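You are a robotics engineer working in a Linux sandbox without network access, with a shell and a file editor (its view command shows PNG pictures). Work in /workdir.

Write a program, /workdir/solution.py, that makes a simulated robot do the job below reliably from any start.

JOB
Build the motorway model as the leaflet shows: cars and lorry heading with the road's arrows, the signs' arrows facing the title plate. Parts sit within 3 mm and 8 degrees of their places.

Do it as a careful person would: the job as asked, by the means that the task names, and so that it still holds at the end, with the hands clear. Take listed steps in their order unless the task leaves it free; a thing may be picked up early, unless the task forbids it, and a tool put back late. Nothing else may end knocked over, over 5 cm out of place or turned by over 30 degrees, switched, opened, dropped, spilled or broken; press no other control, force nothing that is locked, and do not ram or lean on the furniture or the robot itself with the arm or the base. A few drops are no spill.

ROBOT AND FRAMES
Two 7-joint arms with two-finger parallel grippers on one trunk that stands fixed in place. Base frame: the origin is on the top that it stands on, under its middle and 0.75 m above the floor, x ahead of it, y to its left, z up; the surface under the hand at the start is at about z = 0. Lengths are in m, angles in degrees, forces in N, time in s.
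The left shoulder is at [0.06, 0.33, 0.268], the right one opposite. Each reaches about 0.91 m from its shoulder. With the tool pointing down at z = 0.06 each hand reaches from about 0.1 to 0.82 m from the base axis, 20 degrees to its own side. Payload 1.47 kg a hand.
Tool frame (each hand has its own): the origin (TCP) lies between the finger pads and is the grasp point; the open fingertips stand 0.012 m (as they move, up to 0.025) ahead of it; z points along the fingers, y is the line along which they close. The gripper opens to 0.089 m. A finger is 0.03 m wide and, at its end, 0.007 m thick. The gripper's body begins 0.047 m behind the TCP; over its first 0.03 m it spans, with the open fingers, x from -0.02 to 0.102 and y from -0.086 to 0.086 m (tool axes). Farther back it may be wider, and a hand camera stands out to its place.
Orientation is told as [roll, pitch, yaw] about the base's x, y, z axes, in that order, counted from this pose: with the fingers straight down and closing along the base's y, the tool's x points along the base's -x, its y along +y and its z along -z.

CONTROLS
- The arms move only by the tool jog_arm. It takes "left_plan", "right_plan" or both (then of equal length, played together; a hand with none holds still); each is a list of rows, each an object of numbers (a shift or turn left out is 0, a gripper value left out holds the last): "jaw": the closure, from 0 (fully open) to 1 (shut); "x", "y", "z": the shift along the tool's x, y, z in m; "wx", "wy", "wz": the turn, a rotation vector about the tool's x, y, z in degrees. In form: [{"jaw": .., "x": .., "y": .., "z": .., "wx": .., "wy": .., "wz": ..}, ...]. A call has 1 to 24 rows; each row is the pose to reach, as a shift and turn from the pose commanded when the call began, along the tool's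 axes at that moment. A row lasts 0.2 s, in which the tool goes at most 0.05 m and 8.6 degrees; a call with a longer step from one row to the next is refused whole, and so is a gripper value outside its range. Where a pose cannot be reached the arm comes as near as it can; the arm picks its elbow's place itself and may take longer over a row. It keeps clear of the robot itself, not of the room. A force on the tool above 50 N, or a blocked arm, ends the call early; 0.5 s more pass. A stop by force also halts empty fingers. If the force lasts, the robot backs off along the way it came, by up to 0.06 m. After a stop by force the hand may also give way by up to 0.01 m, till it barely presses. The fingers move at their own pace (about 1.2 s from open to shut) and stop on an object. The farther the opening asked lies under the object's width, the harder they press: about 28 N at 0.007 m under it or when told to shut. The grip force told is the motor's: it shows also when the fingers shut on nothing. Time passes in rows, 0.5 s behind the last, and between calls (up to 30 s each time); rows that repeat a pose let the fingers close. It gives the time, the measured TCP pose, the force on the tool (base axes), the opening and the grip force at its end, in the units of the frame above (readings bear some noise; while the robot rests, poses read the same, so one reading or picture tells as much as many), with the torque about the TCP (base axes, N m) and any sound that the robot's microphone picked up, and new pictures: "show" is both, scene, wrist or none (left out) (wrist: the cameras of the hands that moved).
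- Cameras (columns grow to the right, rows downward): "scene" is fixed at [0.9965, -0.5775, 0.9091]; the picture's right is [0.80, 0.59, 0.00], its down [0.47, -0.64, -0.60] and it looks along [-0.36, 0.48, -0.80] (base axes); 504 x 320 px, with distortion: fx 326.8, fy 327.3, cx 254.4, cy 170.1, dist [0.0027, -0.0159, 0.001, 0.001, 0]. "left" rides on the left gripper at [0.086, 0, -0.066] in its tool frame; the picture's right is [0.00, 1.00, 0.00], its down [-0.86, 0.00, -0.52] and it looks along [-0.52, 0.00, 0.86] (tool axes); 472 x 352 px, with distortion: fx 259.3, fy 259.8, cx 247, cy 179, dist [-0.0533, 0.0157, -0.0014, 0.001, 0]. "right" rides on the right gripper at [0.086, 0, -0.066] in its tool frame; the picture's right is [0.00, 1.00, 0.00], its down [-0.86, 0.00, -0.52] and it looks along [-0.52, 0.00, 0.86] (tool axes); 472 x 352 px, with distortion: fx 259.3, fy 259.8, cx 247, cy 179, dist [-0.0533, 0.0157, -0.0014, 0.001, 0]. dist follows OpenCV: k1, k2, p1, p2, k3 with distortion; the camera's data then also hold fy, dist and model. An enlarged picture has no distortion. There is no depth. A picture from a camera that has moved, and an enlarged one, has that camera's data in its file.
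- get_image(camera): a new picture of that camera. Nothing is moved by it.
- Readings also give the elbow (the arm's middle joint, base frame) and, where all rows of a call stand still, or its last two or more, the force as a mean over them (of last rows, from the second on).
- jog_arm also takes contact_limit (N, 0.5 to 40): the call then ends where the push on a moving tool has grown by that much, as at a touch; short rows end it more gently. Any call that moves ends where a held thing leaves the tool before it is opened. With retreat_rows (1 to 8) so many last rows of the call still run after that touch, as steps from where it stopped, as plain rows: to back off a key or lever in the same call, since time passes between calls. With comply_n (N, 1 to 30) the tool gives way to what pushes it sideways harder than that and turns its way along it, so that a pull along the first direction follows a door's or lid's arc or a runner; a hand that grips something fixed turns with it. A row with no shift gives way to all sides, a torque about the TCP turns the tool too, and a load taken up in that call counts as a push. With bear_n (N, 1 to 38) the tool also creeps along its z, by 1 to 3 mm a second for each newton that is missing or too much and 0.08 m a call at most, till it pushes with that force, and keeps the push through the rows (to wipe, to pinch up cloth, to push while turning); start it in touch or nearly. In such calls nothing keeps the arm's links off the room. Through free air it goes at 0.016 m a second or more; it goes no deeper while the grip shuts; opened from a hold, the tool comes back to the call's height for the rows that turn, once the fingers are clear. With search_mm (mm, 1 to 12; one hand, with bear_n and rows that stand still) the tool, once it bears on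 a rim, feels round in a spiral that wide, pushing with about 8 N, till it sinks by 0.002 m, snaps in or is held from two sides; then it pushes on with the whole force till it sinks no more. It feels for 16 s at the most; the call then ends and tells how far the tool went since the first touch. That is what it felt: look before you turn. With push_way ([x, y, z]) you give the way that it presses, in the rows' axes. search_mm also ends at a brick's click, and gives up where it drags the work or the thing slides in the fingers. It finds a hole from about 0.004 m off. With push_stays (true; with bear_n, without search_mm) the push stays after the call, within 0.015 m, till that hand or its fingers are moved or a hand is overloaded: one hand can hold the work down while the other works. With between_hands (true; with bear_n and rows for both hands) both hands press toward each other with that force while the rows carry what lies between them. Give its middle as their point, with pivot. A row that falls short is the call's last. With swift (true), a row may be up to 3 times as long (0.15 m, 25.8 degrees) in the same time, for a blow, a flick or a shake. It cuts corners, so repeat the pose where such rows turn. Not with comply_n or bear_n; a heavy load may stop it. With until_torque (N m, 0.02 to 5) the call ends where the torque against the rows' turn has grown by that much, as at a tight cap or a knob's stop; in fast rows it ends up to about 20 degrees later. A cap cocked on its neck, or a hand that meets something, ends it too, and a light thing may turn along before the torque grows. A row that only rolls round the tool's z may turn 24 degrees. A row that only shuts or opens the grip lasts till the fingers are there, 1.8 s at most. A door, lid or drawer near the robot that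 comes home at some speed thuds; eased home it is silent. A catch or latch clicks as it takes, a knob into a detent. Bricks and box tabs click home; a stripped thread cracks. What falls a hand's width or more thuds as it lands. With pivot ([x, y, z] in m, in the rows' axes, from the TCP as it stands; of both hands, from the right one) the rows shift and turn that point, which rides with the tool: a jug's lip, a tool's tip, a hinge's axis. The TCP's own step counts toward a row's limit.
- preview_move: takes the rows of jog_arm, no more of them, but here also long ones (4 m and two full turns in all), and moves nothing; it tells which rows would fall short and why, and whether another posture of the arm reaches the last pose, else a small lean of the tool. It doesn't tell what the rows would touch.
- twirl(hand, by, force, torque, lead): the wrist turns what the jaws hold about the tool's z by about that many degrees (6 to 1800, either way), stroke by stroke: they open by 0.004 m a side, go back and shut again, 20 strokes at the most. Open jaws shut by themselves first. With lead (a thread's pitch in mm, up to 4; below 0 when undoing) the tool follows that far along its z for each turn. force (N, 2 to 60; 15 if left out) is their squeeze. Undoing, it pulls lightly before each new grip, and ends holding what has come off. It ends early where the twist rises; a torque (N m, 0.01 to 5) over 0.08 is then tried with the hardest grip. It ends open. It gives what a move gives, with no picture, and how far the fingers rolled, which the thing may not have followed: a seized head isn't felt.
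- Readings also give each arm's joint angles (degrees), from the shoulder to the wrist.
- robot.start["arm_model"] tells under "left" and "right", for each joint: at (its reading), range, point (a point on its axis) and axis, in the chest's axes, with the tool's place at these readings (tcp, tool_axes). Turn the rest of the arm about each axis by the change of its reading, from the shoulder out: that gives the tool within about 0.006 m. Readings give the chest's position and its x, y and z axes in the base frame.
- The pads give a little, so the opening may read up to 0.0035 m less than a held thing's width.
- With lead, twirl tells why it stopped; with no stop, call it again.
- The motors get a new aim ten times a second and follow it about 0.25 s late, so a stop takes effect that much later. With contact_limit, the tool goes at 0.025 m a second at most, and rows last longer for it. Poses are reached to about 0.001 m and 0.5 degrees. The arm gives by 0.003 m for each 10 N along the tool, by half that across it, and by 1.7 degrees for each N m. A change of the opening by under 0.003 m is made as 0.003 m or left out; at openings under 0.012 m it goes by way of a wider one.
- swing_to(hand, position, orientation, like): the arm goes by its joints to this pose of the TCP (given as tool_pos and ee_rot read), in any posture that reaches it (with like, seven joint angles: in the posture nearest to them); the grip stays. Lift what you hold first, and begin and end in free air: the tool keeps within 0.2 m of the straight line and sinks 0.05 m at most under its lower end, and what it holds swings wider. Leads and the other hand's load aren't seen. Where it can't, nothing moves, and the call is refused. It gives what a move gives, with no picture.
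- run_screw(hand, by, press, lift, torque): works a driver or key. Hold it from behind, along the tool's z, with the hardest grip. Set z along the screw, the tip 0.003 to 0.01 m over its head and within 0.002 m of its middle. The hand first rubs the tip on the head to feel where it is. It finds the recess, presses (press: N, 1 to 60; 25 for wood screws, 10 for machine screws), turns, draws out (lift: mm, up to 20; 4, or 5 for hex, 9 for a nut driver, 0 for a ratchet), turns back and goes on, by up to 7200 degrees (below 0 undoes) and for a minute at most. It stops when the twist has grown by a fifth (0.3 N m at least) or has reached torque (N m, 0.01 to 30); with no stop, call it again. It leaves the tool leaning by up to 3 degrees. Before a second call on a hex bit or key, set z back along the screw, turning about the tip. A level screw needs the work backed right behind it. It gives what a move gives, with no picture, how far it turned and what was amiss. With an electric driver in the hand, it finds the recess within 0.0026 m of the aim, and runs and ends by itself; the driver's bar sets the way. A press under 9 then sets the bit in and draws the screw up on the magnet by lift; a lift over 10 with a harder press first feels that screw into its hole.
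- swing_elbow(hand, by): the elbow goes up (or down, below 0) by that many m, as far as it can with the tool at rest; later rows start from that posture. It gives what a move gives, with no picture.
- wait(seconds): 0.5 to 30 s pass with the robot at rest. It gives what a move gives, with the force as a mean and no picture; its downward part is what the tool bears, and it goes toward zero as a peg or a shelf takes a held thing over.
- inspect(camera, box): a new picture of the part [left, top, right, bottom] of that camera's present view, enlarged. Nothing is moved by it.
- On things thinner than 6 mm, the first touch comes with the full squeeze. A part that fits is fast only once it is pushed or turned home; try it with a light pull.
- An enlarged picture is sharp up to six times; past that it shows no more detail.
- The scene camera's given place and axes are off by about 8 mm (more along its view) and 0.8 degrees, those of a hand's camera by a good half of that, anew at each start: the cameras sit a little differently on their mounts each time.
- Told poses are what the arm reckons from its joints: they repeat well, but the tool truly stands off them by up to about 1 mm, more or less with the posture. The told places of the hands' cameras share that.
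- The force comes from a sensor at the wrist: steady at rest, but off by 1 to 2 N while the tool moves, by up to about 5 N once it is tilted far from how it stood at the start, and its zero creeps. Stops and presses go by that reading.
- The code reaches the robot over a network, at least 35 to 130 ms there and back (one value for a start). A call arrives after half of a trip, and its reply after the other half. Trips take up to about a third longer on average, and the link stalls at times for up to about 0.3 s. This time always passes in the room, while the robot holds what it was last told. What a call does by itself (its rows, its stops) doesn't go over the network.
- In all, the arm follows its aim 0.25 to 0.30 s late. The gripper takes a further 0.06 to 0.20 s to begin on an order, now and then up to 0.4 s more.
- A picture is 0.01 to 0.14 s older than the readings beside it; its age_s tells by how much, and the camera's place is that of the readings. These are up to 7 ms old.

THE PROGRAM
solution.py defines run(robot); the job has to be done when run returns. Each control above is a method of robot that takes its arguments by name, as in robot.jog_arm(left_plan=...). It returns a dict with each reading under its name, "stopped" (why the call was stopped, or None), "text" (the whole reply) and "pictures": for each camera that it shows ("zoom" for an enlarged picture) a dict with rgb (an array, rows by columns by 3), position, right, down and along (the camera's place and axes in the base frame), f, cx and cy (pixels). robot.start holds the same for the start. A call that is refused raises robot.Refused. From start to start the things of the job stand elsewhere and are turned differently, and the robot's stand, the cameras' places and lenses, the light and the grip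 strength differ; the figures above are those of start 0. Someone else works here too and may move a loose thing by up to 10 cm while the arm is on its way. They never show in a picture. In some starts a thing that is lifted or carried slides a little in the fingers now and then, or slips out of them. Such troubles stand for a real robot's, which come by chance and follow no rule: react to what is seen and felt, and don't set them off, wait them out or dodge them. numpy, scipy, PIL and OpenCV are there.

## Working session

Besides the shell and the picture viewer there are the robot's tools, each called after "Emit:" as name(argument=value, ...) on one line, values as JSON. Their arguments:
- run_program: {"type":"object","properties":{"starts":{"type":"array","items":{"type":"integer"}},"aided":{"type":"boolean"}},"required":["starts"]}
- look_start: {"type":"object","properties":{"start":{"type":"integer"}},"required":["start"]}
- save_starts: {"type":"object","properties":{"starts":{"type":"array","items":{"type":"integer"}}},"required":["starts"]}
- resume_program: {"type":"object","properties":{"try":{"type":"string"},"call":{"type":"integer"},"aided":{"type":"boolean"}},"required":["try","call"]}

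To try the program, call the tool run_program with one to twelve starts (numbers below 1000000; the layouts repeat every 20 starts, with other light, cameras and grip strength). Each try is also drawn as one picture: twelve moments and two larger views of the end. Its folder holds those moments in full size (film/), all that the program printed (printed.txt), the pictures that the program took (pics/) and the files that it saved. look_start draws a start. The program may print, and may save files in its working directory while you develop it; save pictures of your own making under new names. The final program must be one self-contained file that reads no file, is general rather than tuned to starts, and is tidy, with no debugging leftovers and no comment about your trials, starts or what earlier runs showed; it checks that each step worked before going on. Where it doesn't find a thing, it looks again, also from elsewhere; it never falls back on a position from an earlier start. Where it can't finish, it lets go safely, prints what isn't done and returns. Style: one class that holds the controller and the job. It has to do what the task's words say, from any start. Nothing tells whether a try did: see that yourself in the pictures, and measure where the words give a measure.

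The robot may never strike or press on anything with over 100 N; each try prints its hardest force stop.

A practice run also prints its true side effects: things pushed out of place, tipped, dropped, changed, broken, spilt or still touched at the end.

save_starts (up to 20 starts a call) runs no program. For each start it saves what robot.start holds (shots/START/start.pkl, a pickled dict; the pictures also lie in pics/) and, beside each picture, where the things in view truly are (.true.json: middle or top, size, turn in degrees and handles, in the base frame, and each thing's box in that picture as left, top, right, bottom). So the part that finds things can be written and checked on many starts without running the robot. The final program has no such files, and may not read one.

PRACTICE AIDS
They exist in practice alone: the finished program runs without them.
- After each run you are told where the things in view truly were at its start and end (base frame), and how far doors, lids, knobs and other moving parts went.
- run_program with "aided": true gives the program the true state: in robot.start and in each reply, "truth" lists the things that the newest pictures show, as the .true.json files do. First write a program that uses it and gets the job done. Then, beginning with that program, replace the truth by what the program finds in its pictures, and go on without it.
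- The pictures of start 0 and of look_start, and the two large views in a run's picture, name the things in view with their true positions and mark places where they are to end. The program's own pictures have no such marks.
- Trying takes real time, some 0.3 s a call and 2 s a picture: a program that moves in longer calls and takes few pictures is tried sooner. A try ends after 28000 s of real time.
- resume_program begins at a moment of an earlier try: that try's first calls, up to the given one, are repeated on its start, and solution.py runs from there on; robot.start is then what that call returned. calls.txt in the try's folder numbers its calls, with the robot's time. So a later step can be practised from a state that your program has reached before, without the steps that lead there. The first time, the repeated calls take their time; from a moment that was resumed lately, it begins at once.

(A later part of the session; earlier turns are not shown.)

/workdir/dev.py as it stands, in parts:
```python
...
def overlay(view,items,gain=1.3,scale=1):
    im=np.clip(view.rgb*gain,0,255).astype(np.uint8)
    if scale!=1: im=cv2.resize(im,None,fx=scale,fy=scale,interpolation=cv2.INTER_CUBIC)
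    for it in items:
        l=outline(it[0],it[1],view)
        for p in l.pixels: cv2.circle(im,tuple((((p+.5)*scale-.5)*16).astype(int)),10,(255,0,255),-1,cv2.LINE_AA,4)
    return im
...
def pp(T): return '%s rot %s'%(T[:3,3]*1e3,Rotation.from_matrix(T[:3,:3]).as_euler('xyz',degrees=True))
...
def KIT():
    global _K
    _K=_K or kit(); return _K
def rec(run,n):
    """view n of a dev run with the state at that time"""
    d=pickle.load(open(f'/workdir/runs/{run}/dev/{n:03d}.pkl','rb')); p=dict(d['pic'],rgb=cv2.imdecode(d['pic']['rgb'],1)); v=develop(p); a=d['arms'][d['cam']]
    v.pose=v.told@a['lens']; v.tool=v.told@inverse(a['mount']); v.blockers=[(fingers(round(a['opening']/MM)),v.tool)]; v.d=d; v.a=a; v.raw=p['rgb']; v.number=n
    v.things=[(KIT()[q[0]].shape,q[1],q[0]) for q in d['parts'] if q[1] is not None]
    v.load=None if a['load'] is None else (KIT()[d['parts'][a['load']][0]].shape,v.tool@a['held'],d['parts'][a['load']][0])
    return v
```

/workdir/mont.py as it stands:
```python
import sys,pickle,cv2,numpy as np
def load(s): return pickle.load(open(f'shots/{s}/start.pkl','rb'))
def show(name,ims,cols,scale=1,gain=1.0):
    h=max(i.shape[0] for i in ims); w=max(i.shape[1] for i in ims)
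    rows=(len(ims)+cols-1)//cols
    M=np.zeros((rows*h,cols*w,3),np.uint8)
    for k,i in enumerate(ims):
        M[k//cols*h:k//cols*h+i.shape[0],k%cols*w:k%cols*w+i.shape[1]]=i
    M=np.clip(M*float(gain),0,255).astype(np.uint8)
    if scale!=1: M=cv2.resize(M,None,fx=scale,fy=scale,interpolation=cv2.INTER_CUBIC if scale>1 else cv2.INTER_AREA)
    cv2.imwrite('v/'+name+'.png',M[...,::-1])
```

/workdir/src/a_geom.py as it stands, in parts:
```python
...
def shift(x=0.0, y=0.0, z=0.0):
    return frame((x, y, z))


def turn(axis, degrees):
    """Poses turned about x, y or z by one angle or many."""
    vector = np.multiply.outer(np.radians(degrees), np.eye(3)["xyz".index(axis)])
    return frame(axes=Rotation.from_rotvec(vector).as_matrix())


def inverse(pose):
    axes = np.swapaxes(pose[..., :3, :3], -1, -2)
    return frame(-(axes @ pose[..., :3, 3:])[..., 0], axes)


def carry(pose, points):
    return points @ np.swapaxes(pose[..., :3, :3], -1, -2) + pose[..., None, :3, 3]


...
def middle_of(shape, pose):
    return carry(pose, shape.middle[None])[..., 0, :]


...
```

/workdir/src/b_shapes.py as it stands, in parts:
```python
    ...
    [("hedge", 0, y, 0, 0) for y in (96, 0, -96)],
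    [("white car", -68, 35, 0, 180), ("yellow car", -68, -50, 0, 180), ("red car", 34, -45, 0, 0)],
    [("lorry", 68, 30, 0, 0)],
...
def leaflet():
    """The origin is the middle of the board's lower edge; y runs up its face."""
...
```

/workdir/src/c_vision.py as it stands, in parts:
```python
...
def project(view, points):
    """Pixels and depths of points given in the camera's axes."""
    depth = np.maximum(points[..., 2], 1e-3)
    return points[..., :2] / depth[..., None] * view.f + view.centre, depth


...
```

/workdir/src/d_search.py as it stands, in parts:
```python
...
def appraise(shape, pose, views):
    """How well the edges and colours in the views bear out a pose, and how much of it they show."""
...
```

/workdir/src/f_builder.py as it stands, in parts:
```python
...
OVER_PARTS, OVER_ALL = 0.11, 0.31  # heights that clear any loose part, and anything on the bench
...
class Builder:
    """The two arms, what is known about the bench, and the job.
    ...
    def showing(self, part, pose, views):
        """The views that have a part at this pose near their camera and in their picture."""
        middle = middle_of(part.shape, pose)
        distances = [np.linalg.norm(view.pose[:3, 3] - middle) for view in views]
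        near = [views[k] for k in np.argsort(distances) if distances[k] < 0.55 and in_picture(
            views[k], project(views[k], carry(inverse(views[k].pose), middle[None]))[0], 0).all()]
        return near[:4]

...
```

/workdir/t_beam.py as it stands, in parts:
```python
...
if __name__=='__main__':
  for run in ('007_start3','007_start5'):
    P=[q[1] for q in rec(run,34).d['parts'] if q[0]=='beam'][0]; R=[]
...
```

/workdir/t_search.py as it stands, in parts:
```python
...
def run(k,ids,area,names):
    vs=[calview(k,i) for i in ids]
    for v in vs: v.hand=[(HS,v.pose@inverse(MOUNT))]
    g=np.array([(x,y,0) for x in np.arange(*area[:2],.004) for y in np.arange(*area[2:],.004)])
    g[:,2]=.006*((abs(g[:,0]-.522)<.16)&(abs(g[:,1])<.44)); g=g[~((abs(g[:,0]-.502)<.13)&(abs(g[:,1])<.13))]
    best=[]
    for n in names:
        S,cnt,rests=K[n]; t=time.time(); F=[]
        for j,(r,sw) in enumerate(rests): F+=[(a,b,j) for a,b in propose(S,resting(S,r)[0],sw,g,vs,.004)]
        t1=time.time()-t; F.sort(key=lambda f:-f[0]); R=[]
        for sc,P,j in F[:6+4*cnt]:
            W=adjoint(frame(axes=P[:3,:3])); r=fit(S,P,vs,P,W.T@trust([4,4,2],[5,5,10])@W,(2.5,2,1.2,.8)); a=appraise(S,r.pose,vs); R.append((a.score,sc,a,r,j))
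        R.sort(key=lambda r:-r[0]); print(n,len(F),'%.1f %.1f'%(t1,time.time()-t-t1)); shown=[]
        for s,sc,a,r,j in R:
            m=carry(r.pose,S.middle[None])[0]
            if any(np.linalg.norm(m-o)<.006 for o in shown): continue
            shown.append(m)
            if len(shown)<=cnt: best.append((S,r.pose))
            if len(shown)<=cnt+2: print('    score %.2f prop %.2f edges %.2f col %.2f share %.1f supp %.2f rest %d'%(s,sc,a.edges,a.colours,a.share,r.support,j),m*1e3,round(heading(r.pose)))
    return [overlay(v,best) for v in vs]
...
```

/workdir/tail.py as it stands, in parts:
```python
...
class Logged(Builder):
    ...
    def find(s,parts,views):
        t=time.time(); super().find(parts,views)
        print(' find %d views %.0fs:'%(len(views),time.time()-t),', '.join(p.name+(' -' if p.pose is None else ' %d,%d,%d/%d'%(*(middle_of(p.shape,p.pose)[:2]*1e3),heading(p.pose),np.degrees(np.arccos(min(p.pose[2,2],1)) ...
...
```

View /workdir/v/a.png

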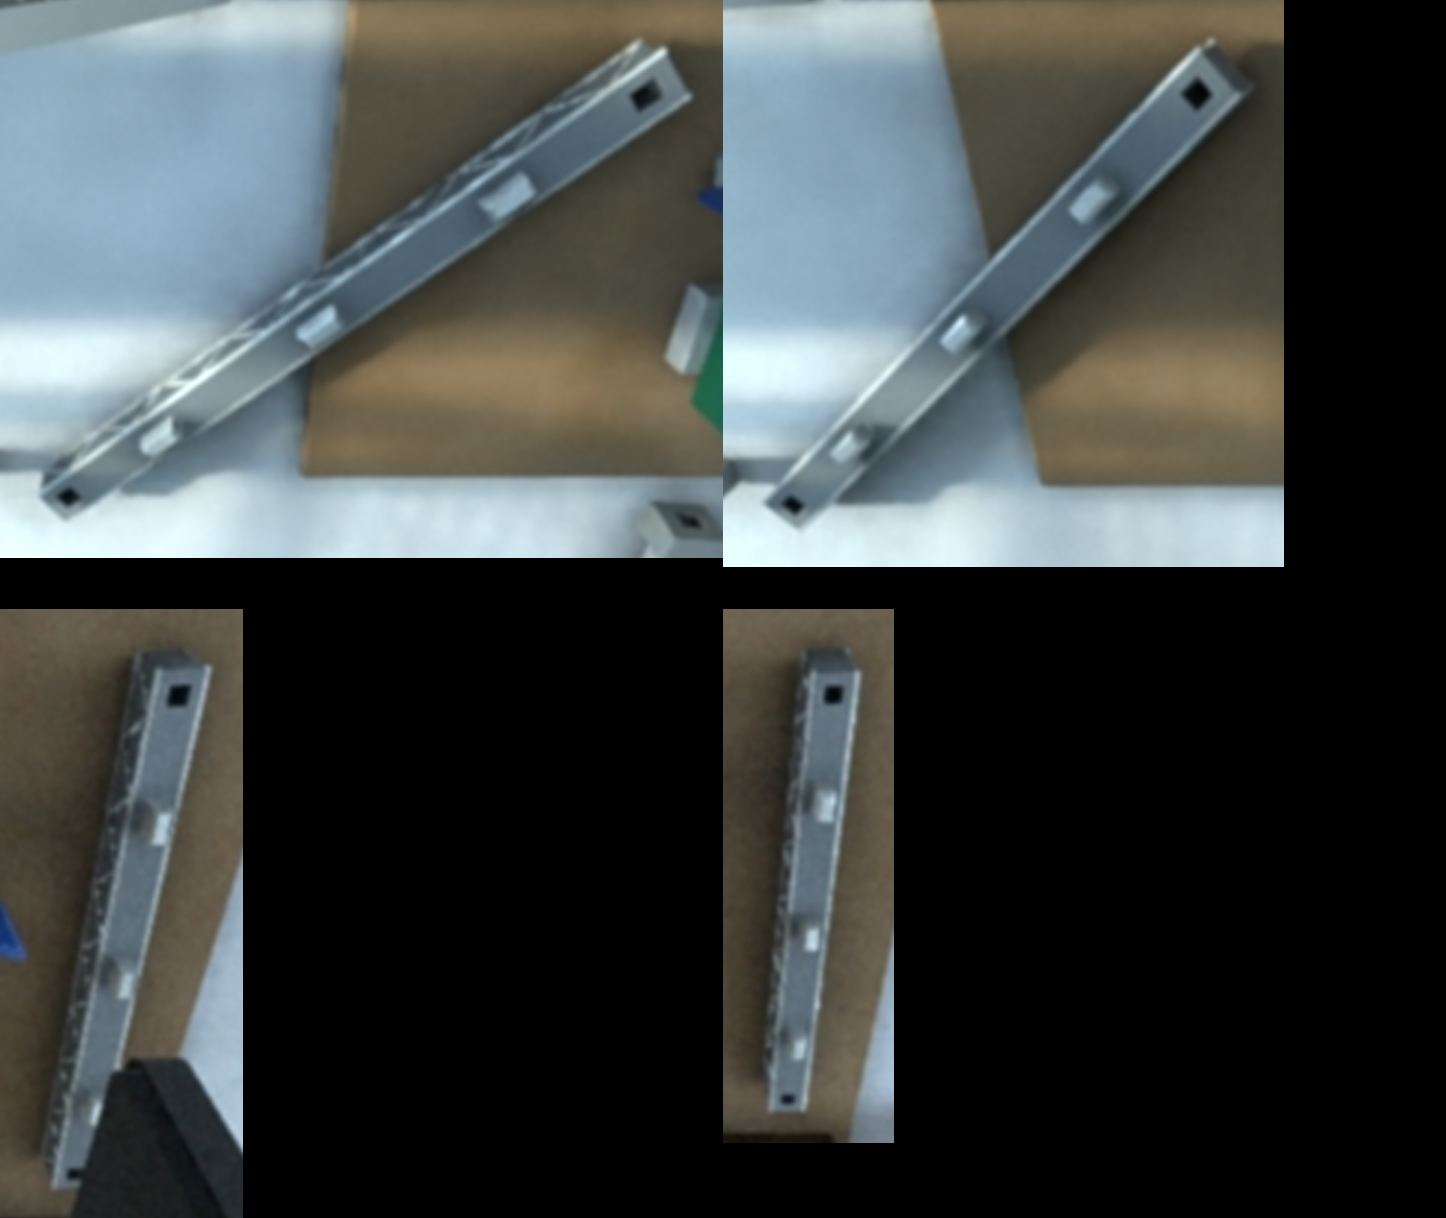

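```bash
cd /workdir && cat >> dev.py <<'EOF'
def state(run,upto,at=None,keep=True):
    """a Builder with the views 1..upto of a run and the state believed at picture `at`"""
    r=Record(start=pickle.load(open(f'/workdir/runs/{run}/dev/start.pkl','rb')),Refused=KeyError); b=Builder(r)
    d=pickle.load(open(f'/workdir/runs/{run}/dev/{at or upto:03d}.pkl','rb')); b.base.pose,b.mat.pose,b.leaflet.pose=d['base'],d['mat'],d['leaflet']; b.lowest=OVER_PARTS
    A={a.name:a for a in b.arms}
    for a in b.arms: a.lens=d['arms'][a.name]['lens']
    for n in range(max(1,upto-35),upto+1):
        v=rec(run,n); v.arm=A[v.d['cam']]; v.pose=v.told@v.arm.lens
        if v.load: v.blockers.append(v.load[:2])
        b.views.append(v)
    b.pictures=upto+1
    if keep:
        for p,q in zip(b.parts,d['parts']): p.pose=q[1]
    return b
def crop(v,S,P,s=3,pad=12,raw=False,size=None):
    u=project(v,carry(inverse(v.pose)@P,S.corners))[0]; lo=np.maximum(u.min(0)-pad,0).astype(int); hi=np.minimum(u.max(0)+pad,v.rgb.shape[1::-1]).astype(int)
    im=overlay(v,[] if raw else [(S,P)],1.4,s); return im[lo[1]*s:hi[1]*s,lo[0]*s:hi[0]*s]
EOF
cat > t_car.py <<'EOF'
from dev import *
b=state('007_start3',20,22,False); o=b.refine; R=[]
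def rf(part,g,v):
    f=o(part,g,v); R.append((part.name,f,v,g[0])); return f
b.refine=rf; P=[p for p in b.parts if p.name in('white car','tree')]; b.find(P,b.views); ims=[]
for n,f,v,g in sorted(R,key=lambda r:(r[0],-r[1].score)):
    S=KIT()[n].shape; print(n,'%.2f'%f.score,'share %.1f'%f.share,middle_of(S,f.pose)*1e3,pp(f.pose)[-32:],[(w.number,round(appraise(S,f.pose,[w]).edges,2),round(appraise(S,f.pose,[w]).colours,2)) for w in v].__repr__().replace('np.float64',''))
S=KIT()['white car'].shape
for P in ([r for r in sorted(R,key=lambda r:-r[1].score) if r[0]=='white car'][0][1].pose, shift(.603,.452,.004)@turn('z',79)):
    for v in b.showing(b.parts[3],P,b.views): ims.append(crop(v,S,P,4,raw=True))
S=KIT()['tree'].shape; P=shift(.667,.157,.006)
for v in b.showing(b.parts[8],P,b.views): ims.append(crop(v,S,P,3,raw=True)); print(v.number,appraise(S,P,[v]))
show('a',ims,4)
EOF
OMP_NUM_THREADS=1 python3 t_car.py
```

```text
tree 0.50 share 2.7 [532.556 433.135  32.866] .785] rot [-1.258 -2.27   4.71 ] [(14, (0.74), (0.67)), (12, (0.75), (0.67)), (10, (0.59), (0.68)), (11, (0.54), (0.7))]
tree 0.46 share 3.2 [517.258 246.208  33.963] .853] rot [-0.02  -0.109 -5.4  ] [(12, (0.64), (0.79)), (14, (0.59), (0.79)), (9, (0.44), (0.8)), (5, (0.38), (0.79))]
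tree 0.45 share 3.2 [517.25  246.187  33.959] .848] rot [-0.014 -0.121 -1.96 ] [(12, (0.62), (0.79)), (14, (0.6), (0.79)), (9, (0.46), (0.79)), (5, (0.32), (0.79))]
tree 0.25 share 2.5 [668.586 151.951  28.188] .077] rot [-0.041 -0.047  3.557] [(6, (0.06), (0.54)), (4, (0.05), (0.61)), (14, (0.5), (0.62)), (12, (0.44), (0.58))]
tree 0.14 share 4.0 [439.447 358.048  18.263] 9] rot [  4.017  82.717 157.204] [(12, (0.23), (0.42)), (14, (0.22), (0.44)), (10, (0.21), (0.46)), (11, (0.17), (0.46))]
tree 0.10 share 3.0 [543.737 434.867  23.451] rot [   1.798   74.146 -153.175] [(14, (0.07), (0.68)), (12, (0.36), (0.66)), (10, (0.16), (0.63)), (11, (0.05), (0.43))]
tree 0.09 share 3.4 [422.609 252.603  23.042] .711] rot [ 1.56  74.876 -2.54 ] [(12, (0.17), (0.42)), (14, (0.15), (0.39)), (9, (0.12), (0.61)), (10, (0.12), (0.38))]
tree 0.09 share 4.0 [446.674 358.604  21.528] 1] rot [ -1.217  76.465 148.445] [(12, (0.15), (0.48)), (14, (0.12), (0.52)), (10, (0.18), (0.49)), (11, (0.08), (0.53))]
tree 0.08 share 3.5 [531.882 419.145  20.262] .157] rot [-0.605 79.535 97.007] [(14, (0.24), (0.56)), (12, (0.03), (0.42)), (10, (0.12), (0.45)), (11, (0.13), (0.29))]
tree 0.08 share 3.5 [545.244 429.21   23.022] 9] rot [  1.252  75.212 171.542] [(14, (0.03), (0.5)), (12, (0.22), (0.52)), (10, (0.18), (0.52)), (11, (0.05), (0.35))]
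tree 0.07 share 3.9 [518.969 241.003  21.452] rot [  -6.387   74.544 -127.522] [(12, (0.06), (0.72)), (14, (0.25), (0.81)), (9, (0.01), (0.16)), (5, (0.09), (0.18))]
tree 0.07 share 4.0 [368.074 260.119  21.234] 4] rot [ -2.616  77.996 164.803] [(12, (0.11), (0.38)), (14, (0.11), (0.35)), (10, (0.18), (0.4)), (13, (0.07), (0.41))]
tree 0.07 share 3.2 [529.424 435.506  20.747] 3] rot [ -2.407  79.176 -57.25 ] [(14, (0.01), (0.47)), (12, (0.04), (0.48)), (10, (0.22), (0.68)), (11, (0.02), (0.51))]
tree 0.06 share 3.6 [453.411 248.431  20.26 ] 5] rot [ -3.017  79.461 143.856] [(12, (0.12), (0.44)), (14, (0.12), (0.44)), (9, (0.05), (0.54)), (5, (0.07), (0.36))]
tree 0.06 share 4.0 [425.126 255.973  22.639] .422] rot [-0.622 79.304  0.502] [(12, (0.13), (0.4)), (14, (0.12), (0.36)), (10, (0.11), (0.42)), (5, (0.02), (0.31))]
tree 0.05 share 3.4 [522.029 253.003  20.611] 3] rot [ -1.83   79.027 104.169] [(12, (0.05), (0.05)), (14, (0.04), (0.09)), (9, (0.22), (0.75)), (5, (0.02), (0.59))]
tree 0.04 share 3.6 [453.948 251.612  20.518] 9] rot [ -3.602  78.301 152.708] [(12, (0.12), (0.47)), (14, (0.06), (0.43)), (9, (0.05), (0.57)), (5, (0.02), (0.37))]
tree 0.04 share 2.7 [542.008 433.554  33.539] .443] rot [-0.701  1.648  2.532] [(14, (0.02), (0.48)), (12, (-0.01), (0.38)), (10, (0.08), (0.45)), (11, (0.07), (0.46))]
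white car 0.50 share 1.9 [ 675.007 -356.412    6.869] rot [-179.826    3.558    0.033] [(16, (0.68), (0.78)), (18, (0.47), (0.83))]
white car 0.48 share 3.0 [603.575 453.663   8.556] .056] rot [ 0.007  0.016 88.215] [(10, (0.52), (0.93)), (15, (0.5), (0.89)), (11, (0.47), (0.93))]
white car 0.45 share 2.9 [602.027 451.972   7.173] 6] rot [179.628  -2.327 -98.981] [(10, (0.54), (0.92)), (15, (0.51), (0.94)), (11, (0.4), (0.91))]
white car 0.44 share 1.9 [ 675.019 -366.329    6.694] rot [-178.209    3.932   -0.366] [(16, (0.62), (0.78)), (18, (0.43), (0.82))]
white car 0.41 share 3.0 [618.383 453.437   8.541] 1] rot [ -0.015   0.01  -94.785] [(10, (0.44), (0.93)), (15, (0.48), (0.96)), (11, (0.36), (0.91))]
white car 0.40 share 2.0 [ 675.184 -400.27     7.848] rot [ 178.461   -6.111 -179.705] [(16, (0.67), (0.77)), (18, (0.34), (0.82))]
white car 0.38 share 2.0 [ 674.358 -395.696    8.481] .019] rot [-0.028  0.017  0.573] [(16, (0.53), (0.79)), (18, (0.31), (0.84))]
white car 0.38 share 2.0 [ 674.433 -402.754    8.48 ] .02 ] rot [-0.009  0.003  0.88 ] [(16, (0.57), (0.8)), (18, (0.26), (0.82))]
white car 0.31 share 2.9 [617.277 449.498   7.405] 4] rot [179.822   0.919  80.049] [(10, (0.33), (0.87)), (15, (0.43), (0.93)), (11, (0.28), (0.83))]
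white car 0.30 share 2.0 [ 673.727 -357.076   10.134] .718] rot [ 0.118 -8.05   0.282] [(16, (0.35), (0.71)), (18, (0.34), (0.85))]
6 namespace(edges=np.float64(0.3003632844384037), colours=np.float64(0.5080261076960806), share=np.float64(0.2762237762237762), score=np.float64(0.2140867850364108))
4 namespace(edges=np.float64(0.5027340705241632), colours=np.float64(0.7510212736954051), share=np.float64(0.4349315068493151), score=np.float64(0.43567680399772285))
14 namespace(edges=np.float64(0.43723074956373736), colours=np.float64(0.6083423406865546), share=np.float64(0.9787985865724381), score=np.float64(0.34102382374806367))
12 namespace(edges=np.float64(0.3880084195582987), colours=np.float64(0.571687978686842), share=np.float64(0.6450381679389313), score=np.float64(0.2933733632617728))
```

View /workdir/v/a.png

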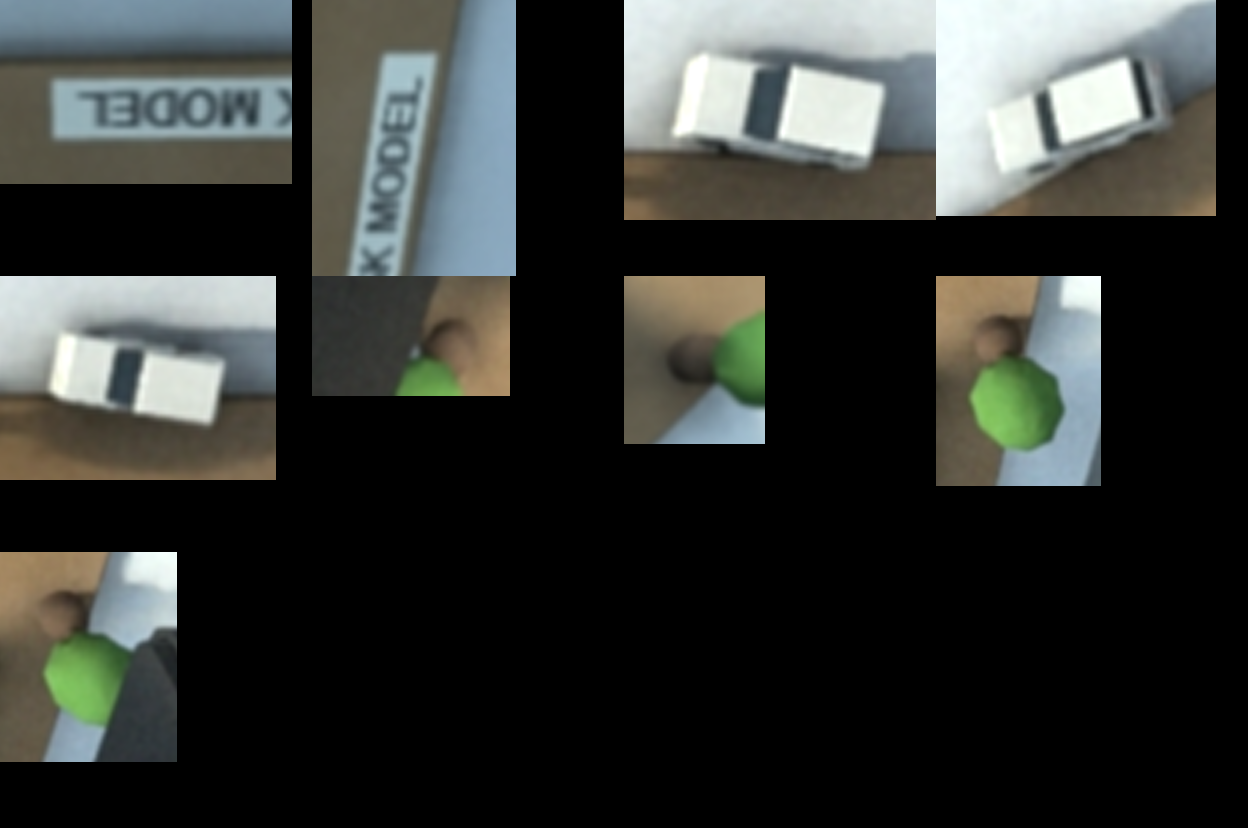

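```bash
cd /workdir; wc -l src/*; cat src/a_geom.py src/b_shapes.py
```

```text
  239 src/a_geom.py
  154 src/b_shapes.py
  158 src/c_vision.py
  221 src/d_search.py
  217 src/e_arms.py
  798 src/f_builder.py
 1787 total
"""Builds the motorway model of the leaflet with two arms.

Every part has a model of convex solids. Parts are found by matching these models to the
pictures of the hand cameras; grips and paths are chosen by testing a model of the gripper
against them. Lengths are in metres, except in the tables of shapes, which are in millimetres.
"""
from functools import lru_cache
from itertools import product
from types import SimpleNamespace as Record

import cv2
import numpy as np
from scipy.spatial import ConvexHull, cKDTree
from scipy.spatial.transform import Rotation

MM = 1e-3
HANDS = ("left", "right")
RIDGE = 2  # marks a thin line, which is matched by its middle
HIDDEN = 3  # marks a patch of colour whose border is not matched
UP = np.array([0.0, 0.0, 1.0])


# ---------------------------------------------------------------- poses (4 x 4 matrices)

def unit(v):
    return v / np.maximum(np.linalg.norm(v, axis=-1, keepdims=True), 1e-12)


def frame(place=(0, 0, 0), axes=np.eye(3)):
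    place, axes = np.asarray(place, float), np.asarray(axes, float)
    pose = np.zeros(np.broadcast_shapes(place.shape[:-1], axes.shape[:-2]) + (4, 4))
    pose[..., :3, :3], pose[..., :3, 3], pose[..., 3, 3] = axes, place, 1
    return pose


def shift(x=0.0, y=0.0, z=0.0):
    return frame((x, y, z))


def turn(axis, degrees):
    """Poses turned about x, y or z by one angle or many."""
    vector = np.multiply.outer(np.radians(degrees), np.eye(3)["xyz".index(axis)])
    return frame(axes=Rotation.from_rotvec(vector).as_matrix())


def inverse(pose):
    axes = np.swapaxes(pose[..., :3, :3], -1, -2)
    return frame(-(axes @ pose[..., :3, 3:])[..., 0], axes)


def carry(pose, points):
    return points @ np.swapaxes(pose[..., :3, :3], -1, -2) + pose[..., None, :3, 3]


def nudged(pose, step):
    """The pose shifted and turned along its own axes by (x, y, z, rotation vector)."""
    return pose @ frame(step[..., :3], Rotation.from_rotvec(step[..., 3:]).as_matrix())


def offset(start, end):
    """The step that nudges one pose into another."""
    between = inverse(start) @ end
    turned = Rotation.from_matrix(between[..., :3, :3]).as_rotvec()
    return np.concatenate([between[..., :3, 3], turned], -1)


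def adjoint(pose):
    """Maps a step along the axes of a pose to the same step along its parent's axes."""
    axes = pose[:3, :3]
    return np.block([[axes, np.cross(pose[:3, 3], axes.T).T], [np.zeros((3, 3)), axes]])


def doubt(millimetres, degrees):
    """The covariance of a pose with these spreads along and about the axes."""
    return np.diag(np.r_[np.ones(3) * millimetres * MM, np.radians(np.ones(3) * degrees)] ** 2)


def trust(millimetres, degrees, pose):
    """Weights of a guessed pose with these spreads along and about its parent's axes."""
    turned = adjoint(frame(axes=pose[:3, :3]))
    return turned.T @ np.linalg.inv(doubt(millimetres, degrees)) @ turned


def apart(start, end):
    """The distance and the angle (degrees) between poses."""
    step = offset(start, end)
    return np.linalg.norm(step[..., :3], axis=-1), np.degrees(np.linalg.norm(step[..., 3:], axis=-1))


def heading(pose):
    return np.degrees(np.arctan2(pose[..., 1, 0], pose[..., 0, 0]))


def grid(centre, reach, step):
    """Level points a step apart that reach so far along x and y from the centre."""
    x, y = (np.arange(-(r // step), r // step + 1) * step for r in np.ones(2) * reach)
    return np.stack(np.meshgrid(x, y, 0), -1).reshape(-1, 3) + centre


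# ---------------------------------------------------------------- shapes (millimetres)

def solid(colour, corners, rounding=0.0):
    """The hull of the corners, swollen by the rounding."""
    return Record(colour=colour, corners=np.array(corners, float) * MM, rounding=rounding * MM)


def block(colour, x, y, z, rounding=0.0):
    """A box; each extent is a range or a width about zero."""
    spans = [(-s / 2, s / 2) if np.isscalar(s) else s for s in (x, y, z)]
    return solid(colour, list(product(*[(a + rounding, b - rounding) for a, b in spans])), rounding)


def lathe(colour, profile, sides=16, at=(0, 0)):
    angles = np.arange(sides) * 2 * np.pi / sides
    return solid(colour, [(at[0] + r * np.cos(a), at[1] + r * np.sin(a), z)
                          for r, z in profile for a in angles])


def rod(colour, start, end, radius):
    across = np.linalg.svd(np.subtract(end, start)[None])[2][1:] * 0.01
    return solid(colour, [np.add(p, s * a) for p in (start, end) for a in across for s in (1, -1)],
                 radius)


def peg(colour, x, y, z, width, length, height, chamfer=1.4, taper=2.5):
    levels = [(0, 0), (0, height - taper), (chamfer, height)]
    return solid(colour, [(x + i * (width / 2 - c), y + j * (length / 2 - c), z + h)
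                          for c, h in levels for i in (1, -1) for j in (1, -1)])


def patch(colour, normal, level, corners, brighter=0):
    """A flat mark on the face with that normal ("+x", "-z", ...); it may be known to be
    brighter (1) or darker (-1) than what lies round it."""
    axis = "xyz".index(normal[1])
    return Record(colour=colour, brighter=brighter, normal=np.eye(3)[axis] * int(normal[0] + "1"),
                  corners=np.insert(np.array(corners, float), axis, level, 1) * MM)


def oblong(u, v, width, height):
    return [(u + i * width / 2, v + j * height / 2) for i, j in ((-1, -1), (1, -1), (1, 1), (-1, 1))]


def disc(u, v, radius):
    return [(u + radius * np.cos(a), v + radius * np.sin(a)) for a in np.arange(10) * np.pi / 5]


def inside(planes, points, margin=0.0):
    return (points @ planes[:, :3].T + planes[:, 3]).max(-1) < margin


def hull_edges(body, hull):
    """The edges of a solid with the normals of the two faces that meet there."""
    for face, others in enumerate(hull.neighbors):
        for corner, other in enumerate(others):
            one, two = hull.equations[[face, other], :3]
            if face < other and one @ two < 0.9999:
                start, end = body.corners[np.delete(hull.simplices[face], corner)]
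                sharp = one @ two < 0.85 and body.rounding < 1.1 * MM
                yield start, end, one, two, unit(one + two), body.rounding, sharp, 0


def patch_edges(mark):
    following = np.roll(mark.corners, -1, 0)
    sense = 1 if np.cross(mark.corners, following).sum(0) @ mark.normal >= 0 else -1
    for start, end in zip(mark.corners, following[:1] if len(following) == 2 else following):
        out = sense * unit(np.cross(end - start, mark.normal))
        yield start, end, mark.normal, mark.normal, out, 0.0, True, mark.brighter


def skin(body, hull, spacing):
    """Evenly spread points on a solid, with their normals."""
    corners = body.corners[hull.simplices]
    sides = corners[:, 1:] - corners[:, :1]
    area = np.linalg.norm(np.cross(sides[:, 0], sides[:, 1]), axis=1) / 2
    weight = area + body.rounding * np.linalg.norm(sides, axis=2).max(1) / 2
    index = np.arange(max(int(weight.sum() / spacing ** 2), 4)) + 0.5
    face = np.searchsorted(np.cumsum(weight) / weight.sum(), index / len(index))
    mix = index[:, None] * [0.754878, 0.569840] % 1
    mix = np.where(mix.sum(1, keepdims=True) > 1, 1 - mix, mix)
    normals = hull.equations[face, :3]
    return corners[face, 0] + (mix[..., None] * sides[face]).sum(1) + body.rounding * normals, normals


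def build(solids, marks=(), spacing=1.5, grain=2.5):
    """Samples the edges of a shape at that spacing and its faces at that grain."""
    hulls = [ConvexHull(body.corners) for body in solids]
    planes = [np.unique(hull.equations.round(7), axis=0) - [0, 0, 0, body.rounding]
              for body, hull in zip(solids, hulls)]
    edges = [(k, *edge) for k, pair in enumerate(zip(solids, hulls)) for edge in hull_edges(*pair)]
    edges += [(-1, *edge) for mark in marks if mark.brighter != HIDDEN for edge in patch_edges(mark)]
    owner, start, end, one, two, out, rounding, sharp, brighter = map(np.array, zip(*edges))
    counts = np.round(np.linalg.norm(end - start, axis=1) / (spacing * MM) + 0.1).astype(int)
    edge = np.repeat(np.arange(len(edges)), counts)
    part_way = np.concatenate([(np.arange(n) + 0.5) / max(n, 1) for n in counts])[:, None]
    points, normals, colours = [], [], []
    for k, (body, hull) in enumerate(zip(solids, hulls)):
        spots, facing = skin(body, hull, grain * MM)
        bare = np.ones(len(spots), bool)
        for other in planes[:k] + planes[k + 1:]:
            bare &= ~inside(other, spots + 0.2 * MM * facing)
        paint = np.full(len(spots), body.colour, dtype="U8")
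        for mark in (m for m in marks if len(m.corners) > 2):
            flat = np.abs(mark.normal) < 0.5
            border = (mark.corners[:, flat] / MM).astype(np.float32)
            near = (facing @ mark.normal > 0.9) & (np.abs((spots - mark.corners[0]) @ mark.normal) < MM)
            for i in np.flatnonzero(near):
                if cv2.pointPolygonTest(border, tuple(spots[i, flat] / MM), False) > 0:
                    paint[i] = mark.colour
        points.append(spots[bare]), normals.append(facing[bare]), colours.append(paint[bare])
    corners = np.concatenate([body.corners + body.rounding * way for body in solids
                              for way in np.r_[np.eye(3), -np.eye(3)]])
    samples = start[edge] + part_way * (end - start)[edge]
    cloud = np.concatenate([samples + (rounding[:, None] * out)[edge], *points])
    return Record(
        planes=planes, corners=corners[ConvexHull(corners).vertices],
        box=np.array([[corners.min(0), corners.max(0)]]), size=np.ptp(corners, axis=0),
        middle=(corners.min(0) + corners.max(0)) / 2,
        cloud=cloud[np.unique(np.floor(cloud / (4 * MM)), axis=0, return_index=True)[1]],
        skin=np.concatenate(points), normals=np.concatenate(normals), paint=np.concatenate(colours),
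        points=samples, along=unit(end - start)[edge], one=one[edge], two=two[edge], out=out[edge],
        rounding=rounding[edge], sharp=sharp[edge], brighter=brighter[edge], owner=owner[edge])


def middle_of(shape, pose):
    return carry(pose, shape.middle[None])[..., 0, :]


def resting(shape, turned):
    """The turned shape on the plane z = 0, its middle over the origin."""
    x, y, _ = middle_of(shape, turned)
    return shift(-x, -y, -carry(turned, shape.corners)[:, 2].min()) @ turned


def box_gap(points, boxes):
    """The distance of points from the nearest of some boxes, each given by two corners."""
    points, nearest = np.moveaxis(points, -1, 0).astype(np.float32, order="C"), np.inf
    for low, high in boxes.astype(np.float32):
        nearest = np.minimum(nearest, sum((p - p.clip(a, b)) ** 2 for p, a, b in zip(points, low, high)))
    return np.sqrt(nearest)


# ---------------------------------------------------------------- the kit

# The leaflet's steps: each part's name, its place on the base (mm) and its turn there.
STEPS = [
    [("hedge", 0, y, 0, 0) for y in (96, 0, -96)],
    [("white car", -68, 35, 0, 180), ("yellow car", -68, -50, 0, 180), ("red car", 34, -45, 0, 0)],
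    [("lorry", 68, 30, 0, 0)],
    [("container", 68, 16, 12, 0)],
    [("tree", x, y, 0, 0) for x, y in ((-110, -8), (-110, -98), (110, -70))],
    [("post", x, 100, 0, 0) for x in (110, -110)],
    [("beam", 0, 100, 64, 0)],
    [("blue sign", -66, 100, 82, 0), ("green sign", 0, 100, 82, 0), ("orange sign", 66, 100, 82, 0)],
    [("lamp", 0, y, 0, 0) for y in (48, -48)],
]
SIDES = ((1, "+x"), (-1, "-x"))


def car(colour):
    cabin = [(s * 7.7, y, z) for s in (1, -1)
             for y, z in ((9.65, 10.8), (-20.3, 10.8), (3.2, 16), (-18.25, 16))]
    return build([block(colour, 18, 44, (0, 10.8), 1.4), solid("dark", cabin),
                  block(colour, 16.3, (-18.25, 3.2), (16, 17), 0.3)],
                 [patch("dark", side, s * 9.1, disc(y, 3.75, 3.75), -1)
                  for s, side in SIDES for y in (13.5, -13.5)])


def lorry():
    windows = [patch("dark", side, s * 12.3, oblong(38.6, 26.9, 9.5, 8), -1) for s, side in SIDES]
    return build([block("dark", 24, 92, (0, 12)), block("red", 24.2, (23, 46), (12, 36), 2.5),
                  peg("dark", 0, -14, 12, 6, 16, 8)],
                 windows + [patch("dark", "+y", 46.2, oblong(0, 27.3, 21, 9), -1)])


def tree():
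    crown = [(17.2 * np.cos(a), 39.8 + 17 * np.sin(a)) for a in np.radians(np.arange(-75, 76, 30))]
    return build([lathe("brown", [(9.6, 0), (9.6, 8.8), (3.6, 14)]),
                  rod("brown", (0, 0, 12), (0, 0, 28), 3), lathe("green", crown, 12)])


def post():
    return build([block("grey", 22, 22, (0, 13), 1), block("grey", 12, 12, (11, 64), 1),
                  peg("grey", 0, 0, 64, 6, 6, 11, 1.2, 2)])


def beam():
    nodes = np.linspace(-119, 119, 17)
    braces = [patch("grey", side, s * 7.8, [(nodes[k], 2 + 15 * (k % 2)),
                                            (nodes[k + 1], 17 - 15 * (k % 2))], RIDGE)
              for s, side in ((1, "+y"), (-1, "-y")) for k in range(16)]
    holes = [patch("dark", side, z, oblong(x, 0, 6.7, 6.7), -1)
             for side, z in (("+z", 18), ("-z", 0)) for x in (110, -110)]
    return build([block("grey", 238, 16.4, (0, 18))]
                 + [peg("grey", x, 0, 18, 14, 6, 8) for x in (-66, 0, 66)], braces + holes, 2, 3)


def sign(colour):
    return build([block("grey", 28, 15, (0, 12), 0.4), block(colour, 50, 3, (12, 42.3), 0.4)])


def lamp():
    arms = [rod("grey", (0, 0, 76), (x, 0, 88), 1.25) for x in (20, -20)]
    heads = [block("grey", x, 4.1, (87.5, 90), 0.8) for x in ((19.4, 29), (-29, -19.4))]
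    return build([block("grey", 15, 15, (0, 14.7), 0.4), rod("grey", (0, 0, 13), (0, 0, 77), 1.8)]
                 + arms + heads, grain=2)


def base_pegs():
    return [lathe("grey", [(3, 0), (3, 5), (1.6, 8)], 12, (x, y)) if name == "tree" else
            peg("grey", x, y, 0, *((7, 7) if name in ("post", "lamp") else (6, 16)), 8)
            for step in STEPS for name, x, y, z, _ in step if z == 0]


def model_base(pegs):
    """The origin is the middle of its top; the title plate is on the side towards -y."""
    arrow = [(-2, -13.1), (2, -13.1), (2, 1.8), (6.8, 1.8), (0, 15.6), (-6.8, 1.8), (-2, 1.8)]
    marks = [patch("road", "+z", 0, oblong(x, 0, 77, 260), HIDDEN) for x in (49.5, -49.5)]
    for s in (1, -1):
        marks += [patch("white", "+z", 0, [(s * x, -128), (s * x, 128)], RIDGE) for x in (14, 86)]
        marks += [patch("white", "+z", 0, [(s * 50, y - 7), (s * 50, y + 7)], RIDGE)
                  for y in range(121, -120, -34)]
        marks += [patch("white", "+z", 0, [(s * x + u, y + s * v) for u, v in arrow], 1)
                  for x, y in ((32, 100), (32, -100), (68, 105), (68, -105))]
    return build([block("grass", 260, 260, (-16, 0))] + pegs, marks, 2, 8)


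def work_mat():
    return build([block("mat", 320, 880, (-6, 0))], (), 8, 20)


def leaflet():
    """The origin is the middle of the board's lower edge; y runs up its face."""
    lines = [[(x, 7), (x, 272)] for x in (-203, -102, 0, 102, 203)]
    lines += [[(-203, y), (203, y)] for y in (7, 95, 184, 272)]
    return build([block("white", 420, (0, 302), (-4, 0))],
                 [patch("dark", "+z", 0, line, -RIDGE) for line in lines]
                 + [patch("road", "+z", 0, oblong(152.5, 45, 69, 70), -1)], 6, 15)


def kind(shape, folds, lying, holds, alike=(), mark=None, tips=None, peg_height=8):
    """A kind of part.

    folds: how many ways round it fits its place (12 for a round one).
    lying: the turns by which it may lie, besides standing.
    holds: for each pair of faces to grip, the axis across them, their distance, their extents
        along the other two axes, and a cost.
    alike: turns that leave its outline much the same.
    mark: a face, its level and a line across what tells the turns apart: a socket or an arrow.
    tips: the axis about which it falls upright by itself when it is let go leaning."""
    about = frame(shape.middle)
    leans = [turn(tips, angle) for angle in (25, -25)] if tips else []
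    return Record(
        shape=shape, folds=folds, turns=turn("z", np.arange(folds) * 360 / folds), holds=holds,
        rests=[resting(shape, turn(*way)) for way in [("z", 0), *lying]],
        sweeps=[360 // folds * (folds < 12)] + [360] * len(lying),
        leans=[resting(shape, lean) for lean in leans],
        alike=[about @ turn(*way) @ inverse(about) for way in [("z", 0), *alike]],
        mark=mark and patch("dark", *mark), peg_height=peg_height * MM, grips=None)


def kit():
    sides = [("y", 90), ("y", -90), ("y", 180)]
    socket = ("-z", 0, [(0, -21), (0, 21)])
    kinds = {
        "hedge": kind(build([block("green", 16, 56, (0, 16), 2)]), 2, sides[::2],
                      [("x", 16, (-20, 20), (2, 14), 0), ("y", 56, (-6, 6), (2, 14), 1)],
                      sides, socket, "y"),
        "lorry": kind(lorry(), 1, sides[:2] + [("x", 160)],
                      [("x", 24, (-20, 30), (0, 12), 0), ("x", 24, (25, 44), (12, 34), 0),
                       ("z", 36, (-10, 10), (25, 44), 1)], tips="y"),
        "container": kind(build([block("blue", 23.1, 61, (0, 25.9))]), 2, sides[::2] + [("x", 90)],
                          [("x", 23, (-20, 20), (0, 26), 0), ("y", 61, (-11, 11), (0, 26), 0.5)],
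                          sides, socket, "y"),
        "tree": kind(tree(), 12, [("y", 78)], [("x", 34, (-4, 4), (36, 44), 0)]),
        "post": kind(post(), 4, [("y", 96)],
                     [("x", 12, (-5, 5), (16, 62), 0), ("z", 75, (-2, 2), (-2, 2), 2)]),
        "beam": kind(beam(), 2, [("x", 90)],
                     [("y", 16, (-45, 45), (0, 18), 0), ("z", 18, (12, 54), (-7, 7), 2)],
                     tips="x", peg_height=11),
        "lamp": kind(lamp(), 2, [("x", 93)],
                     [("y", 3.6, (-1, 1), (48, 86), 0), ("x", 3.6, (-1, 1), (20, 70), 1),
                      ("x", 15, (-7, 7), (0, 14), 1)]),
    }
    for colour in ("white", "yellow", "red"):
        kinds[colour + " car"] = kind(
            car(colour), 1, sides, [("x", 18, (-18, 18), (1.4, 9.4), 0), ("y", 44, (-7, 7), (1.4, 9.4), 1)],
            [("z", 180), ("y", 180), ("x", 180)], tips="y")
    for name, colour in (("blue", "blue"), ("green", "teal"), ("orange", "orange")):
        kinds[name + " sign"] = kind(
            sign(colour), 1, [("x", 101)],
            [("y", 3, (-20, 20), (15, 42), 0), ("x", 50, (-1, 1), (13, 42), 1.5)],
            [("z", 180)], ("-y", -1.5, [(-20, 28), (20, 28)]))
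    return kinds
```

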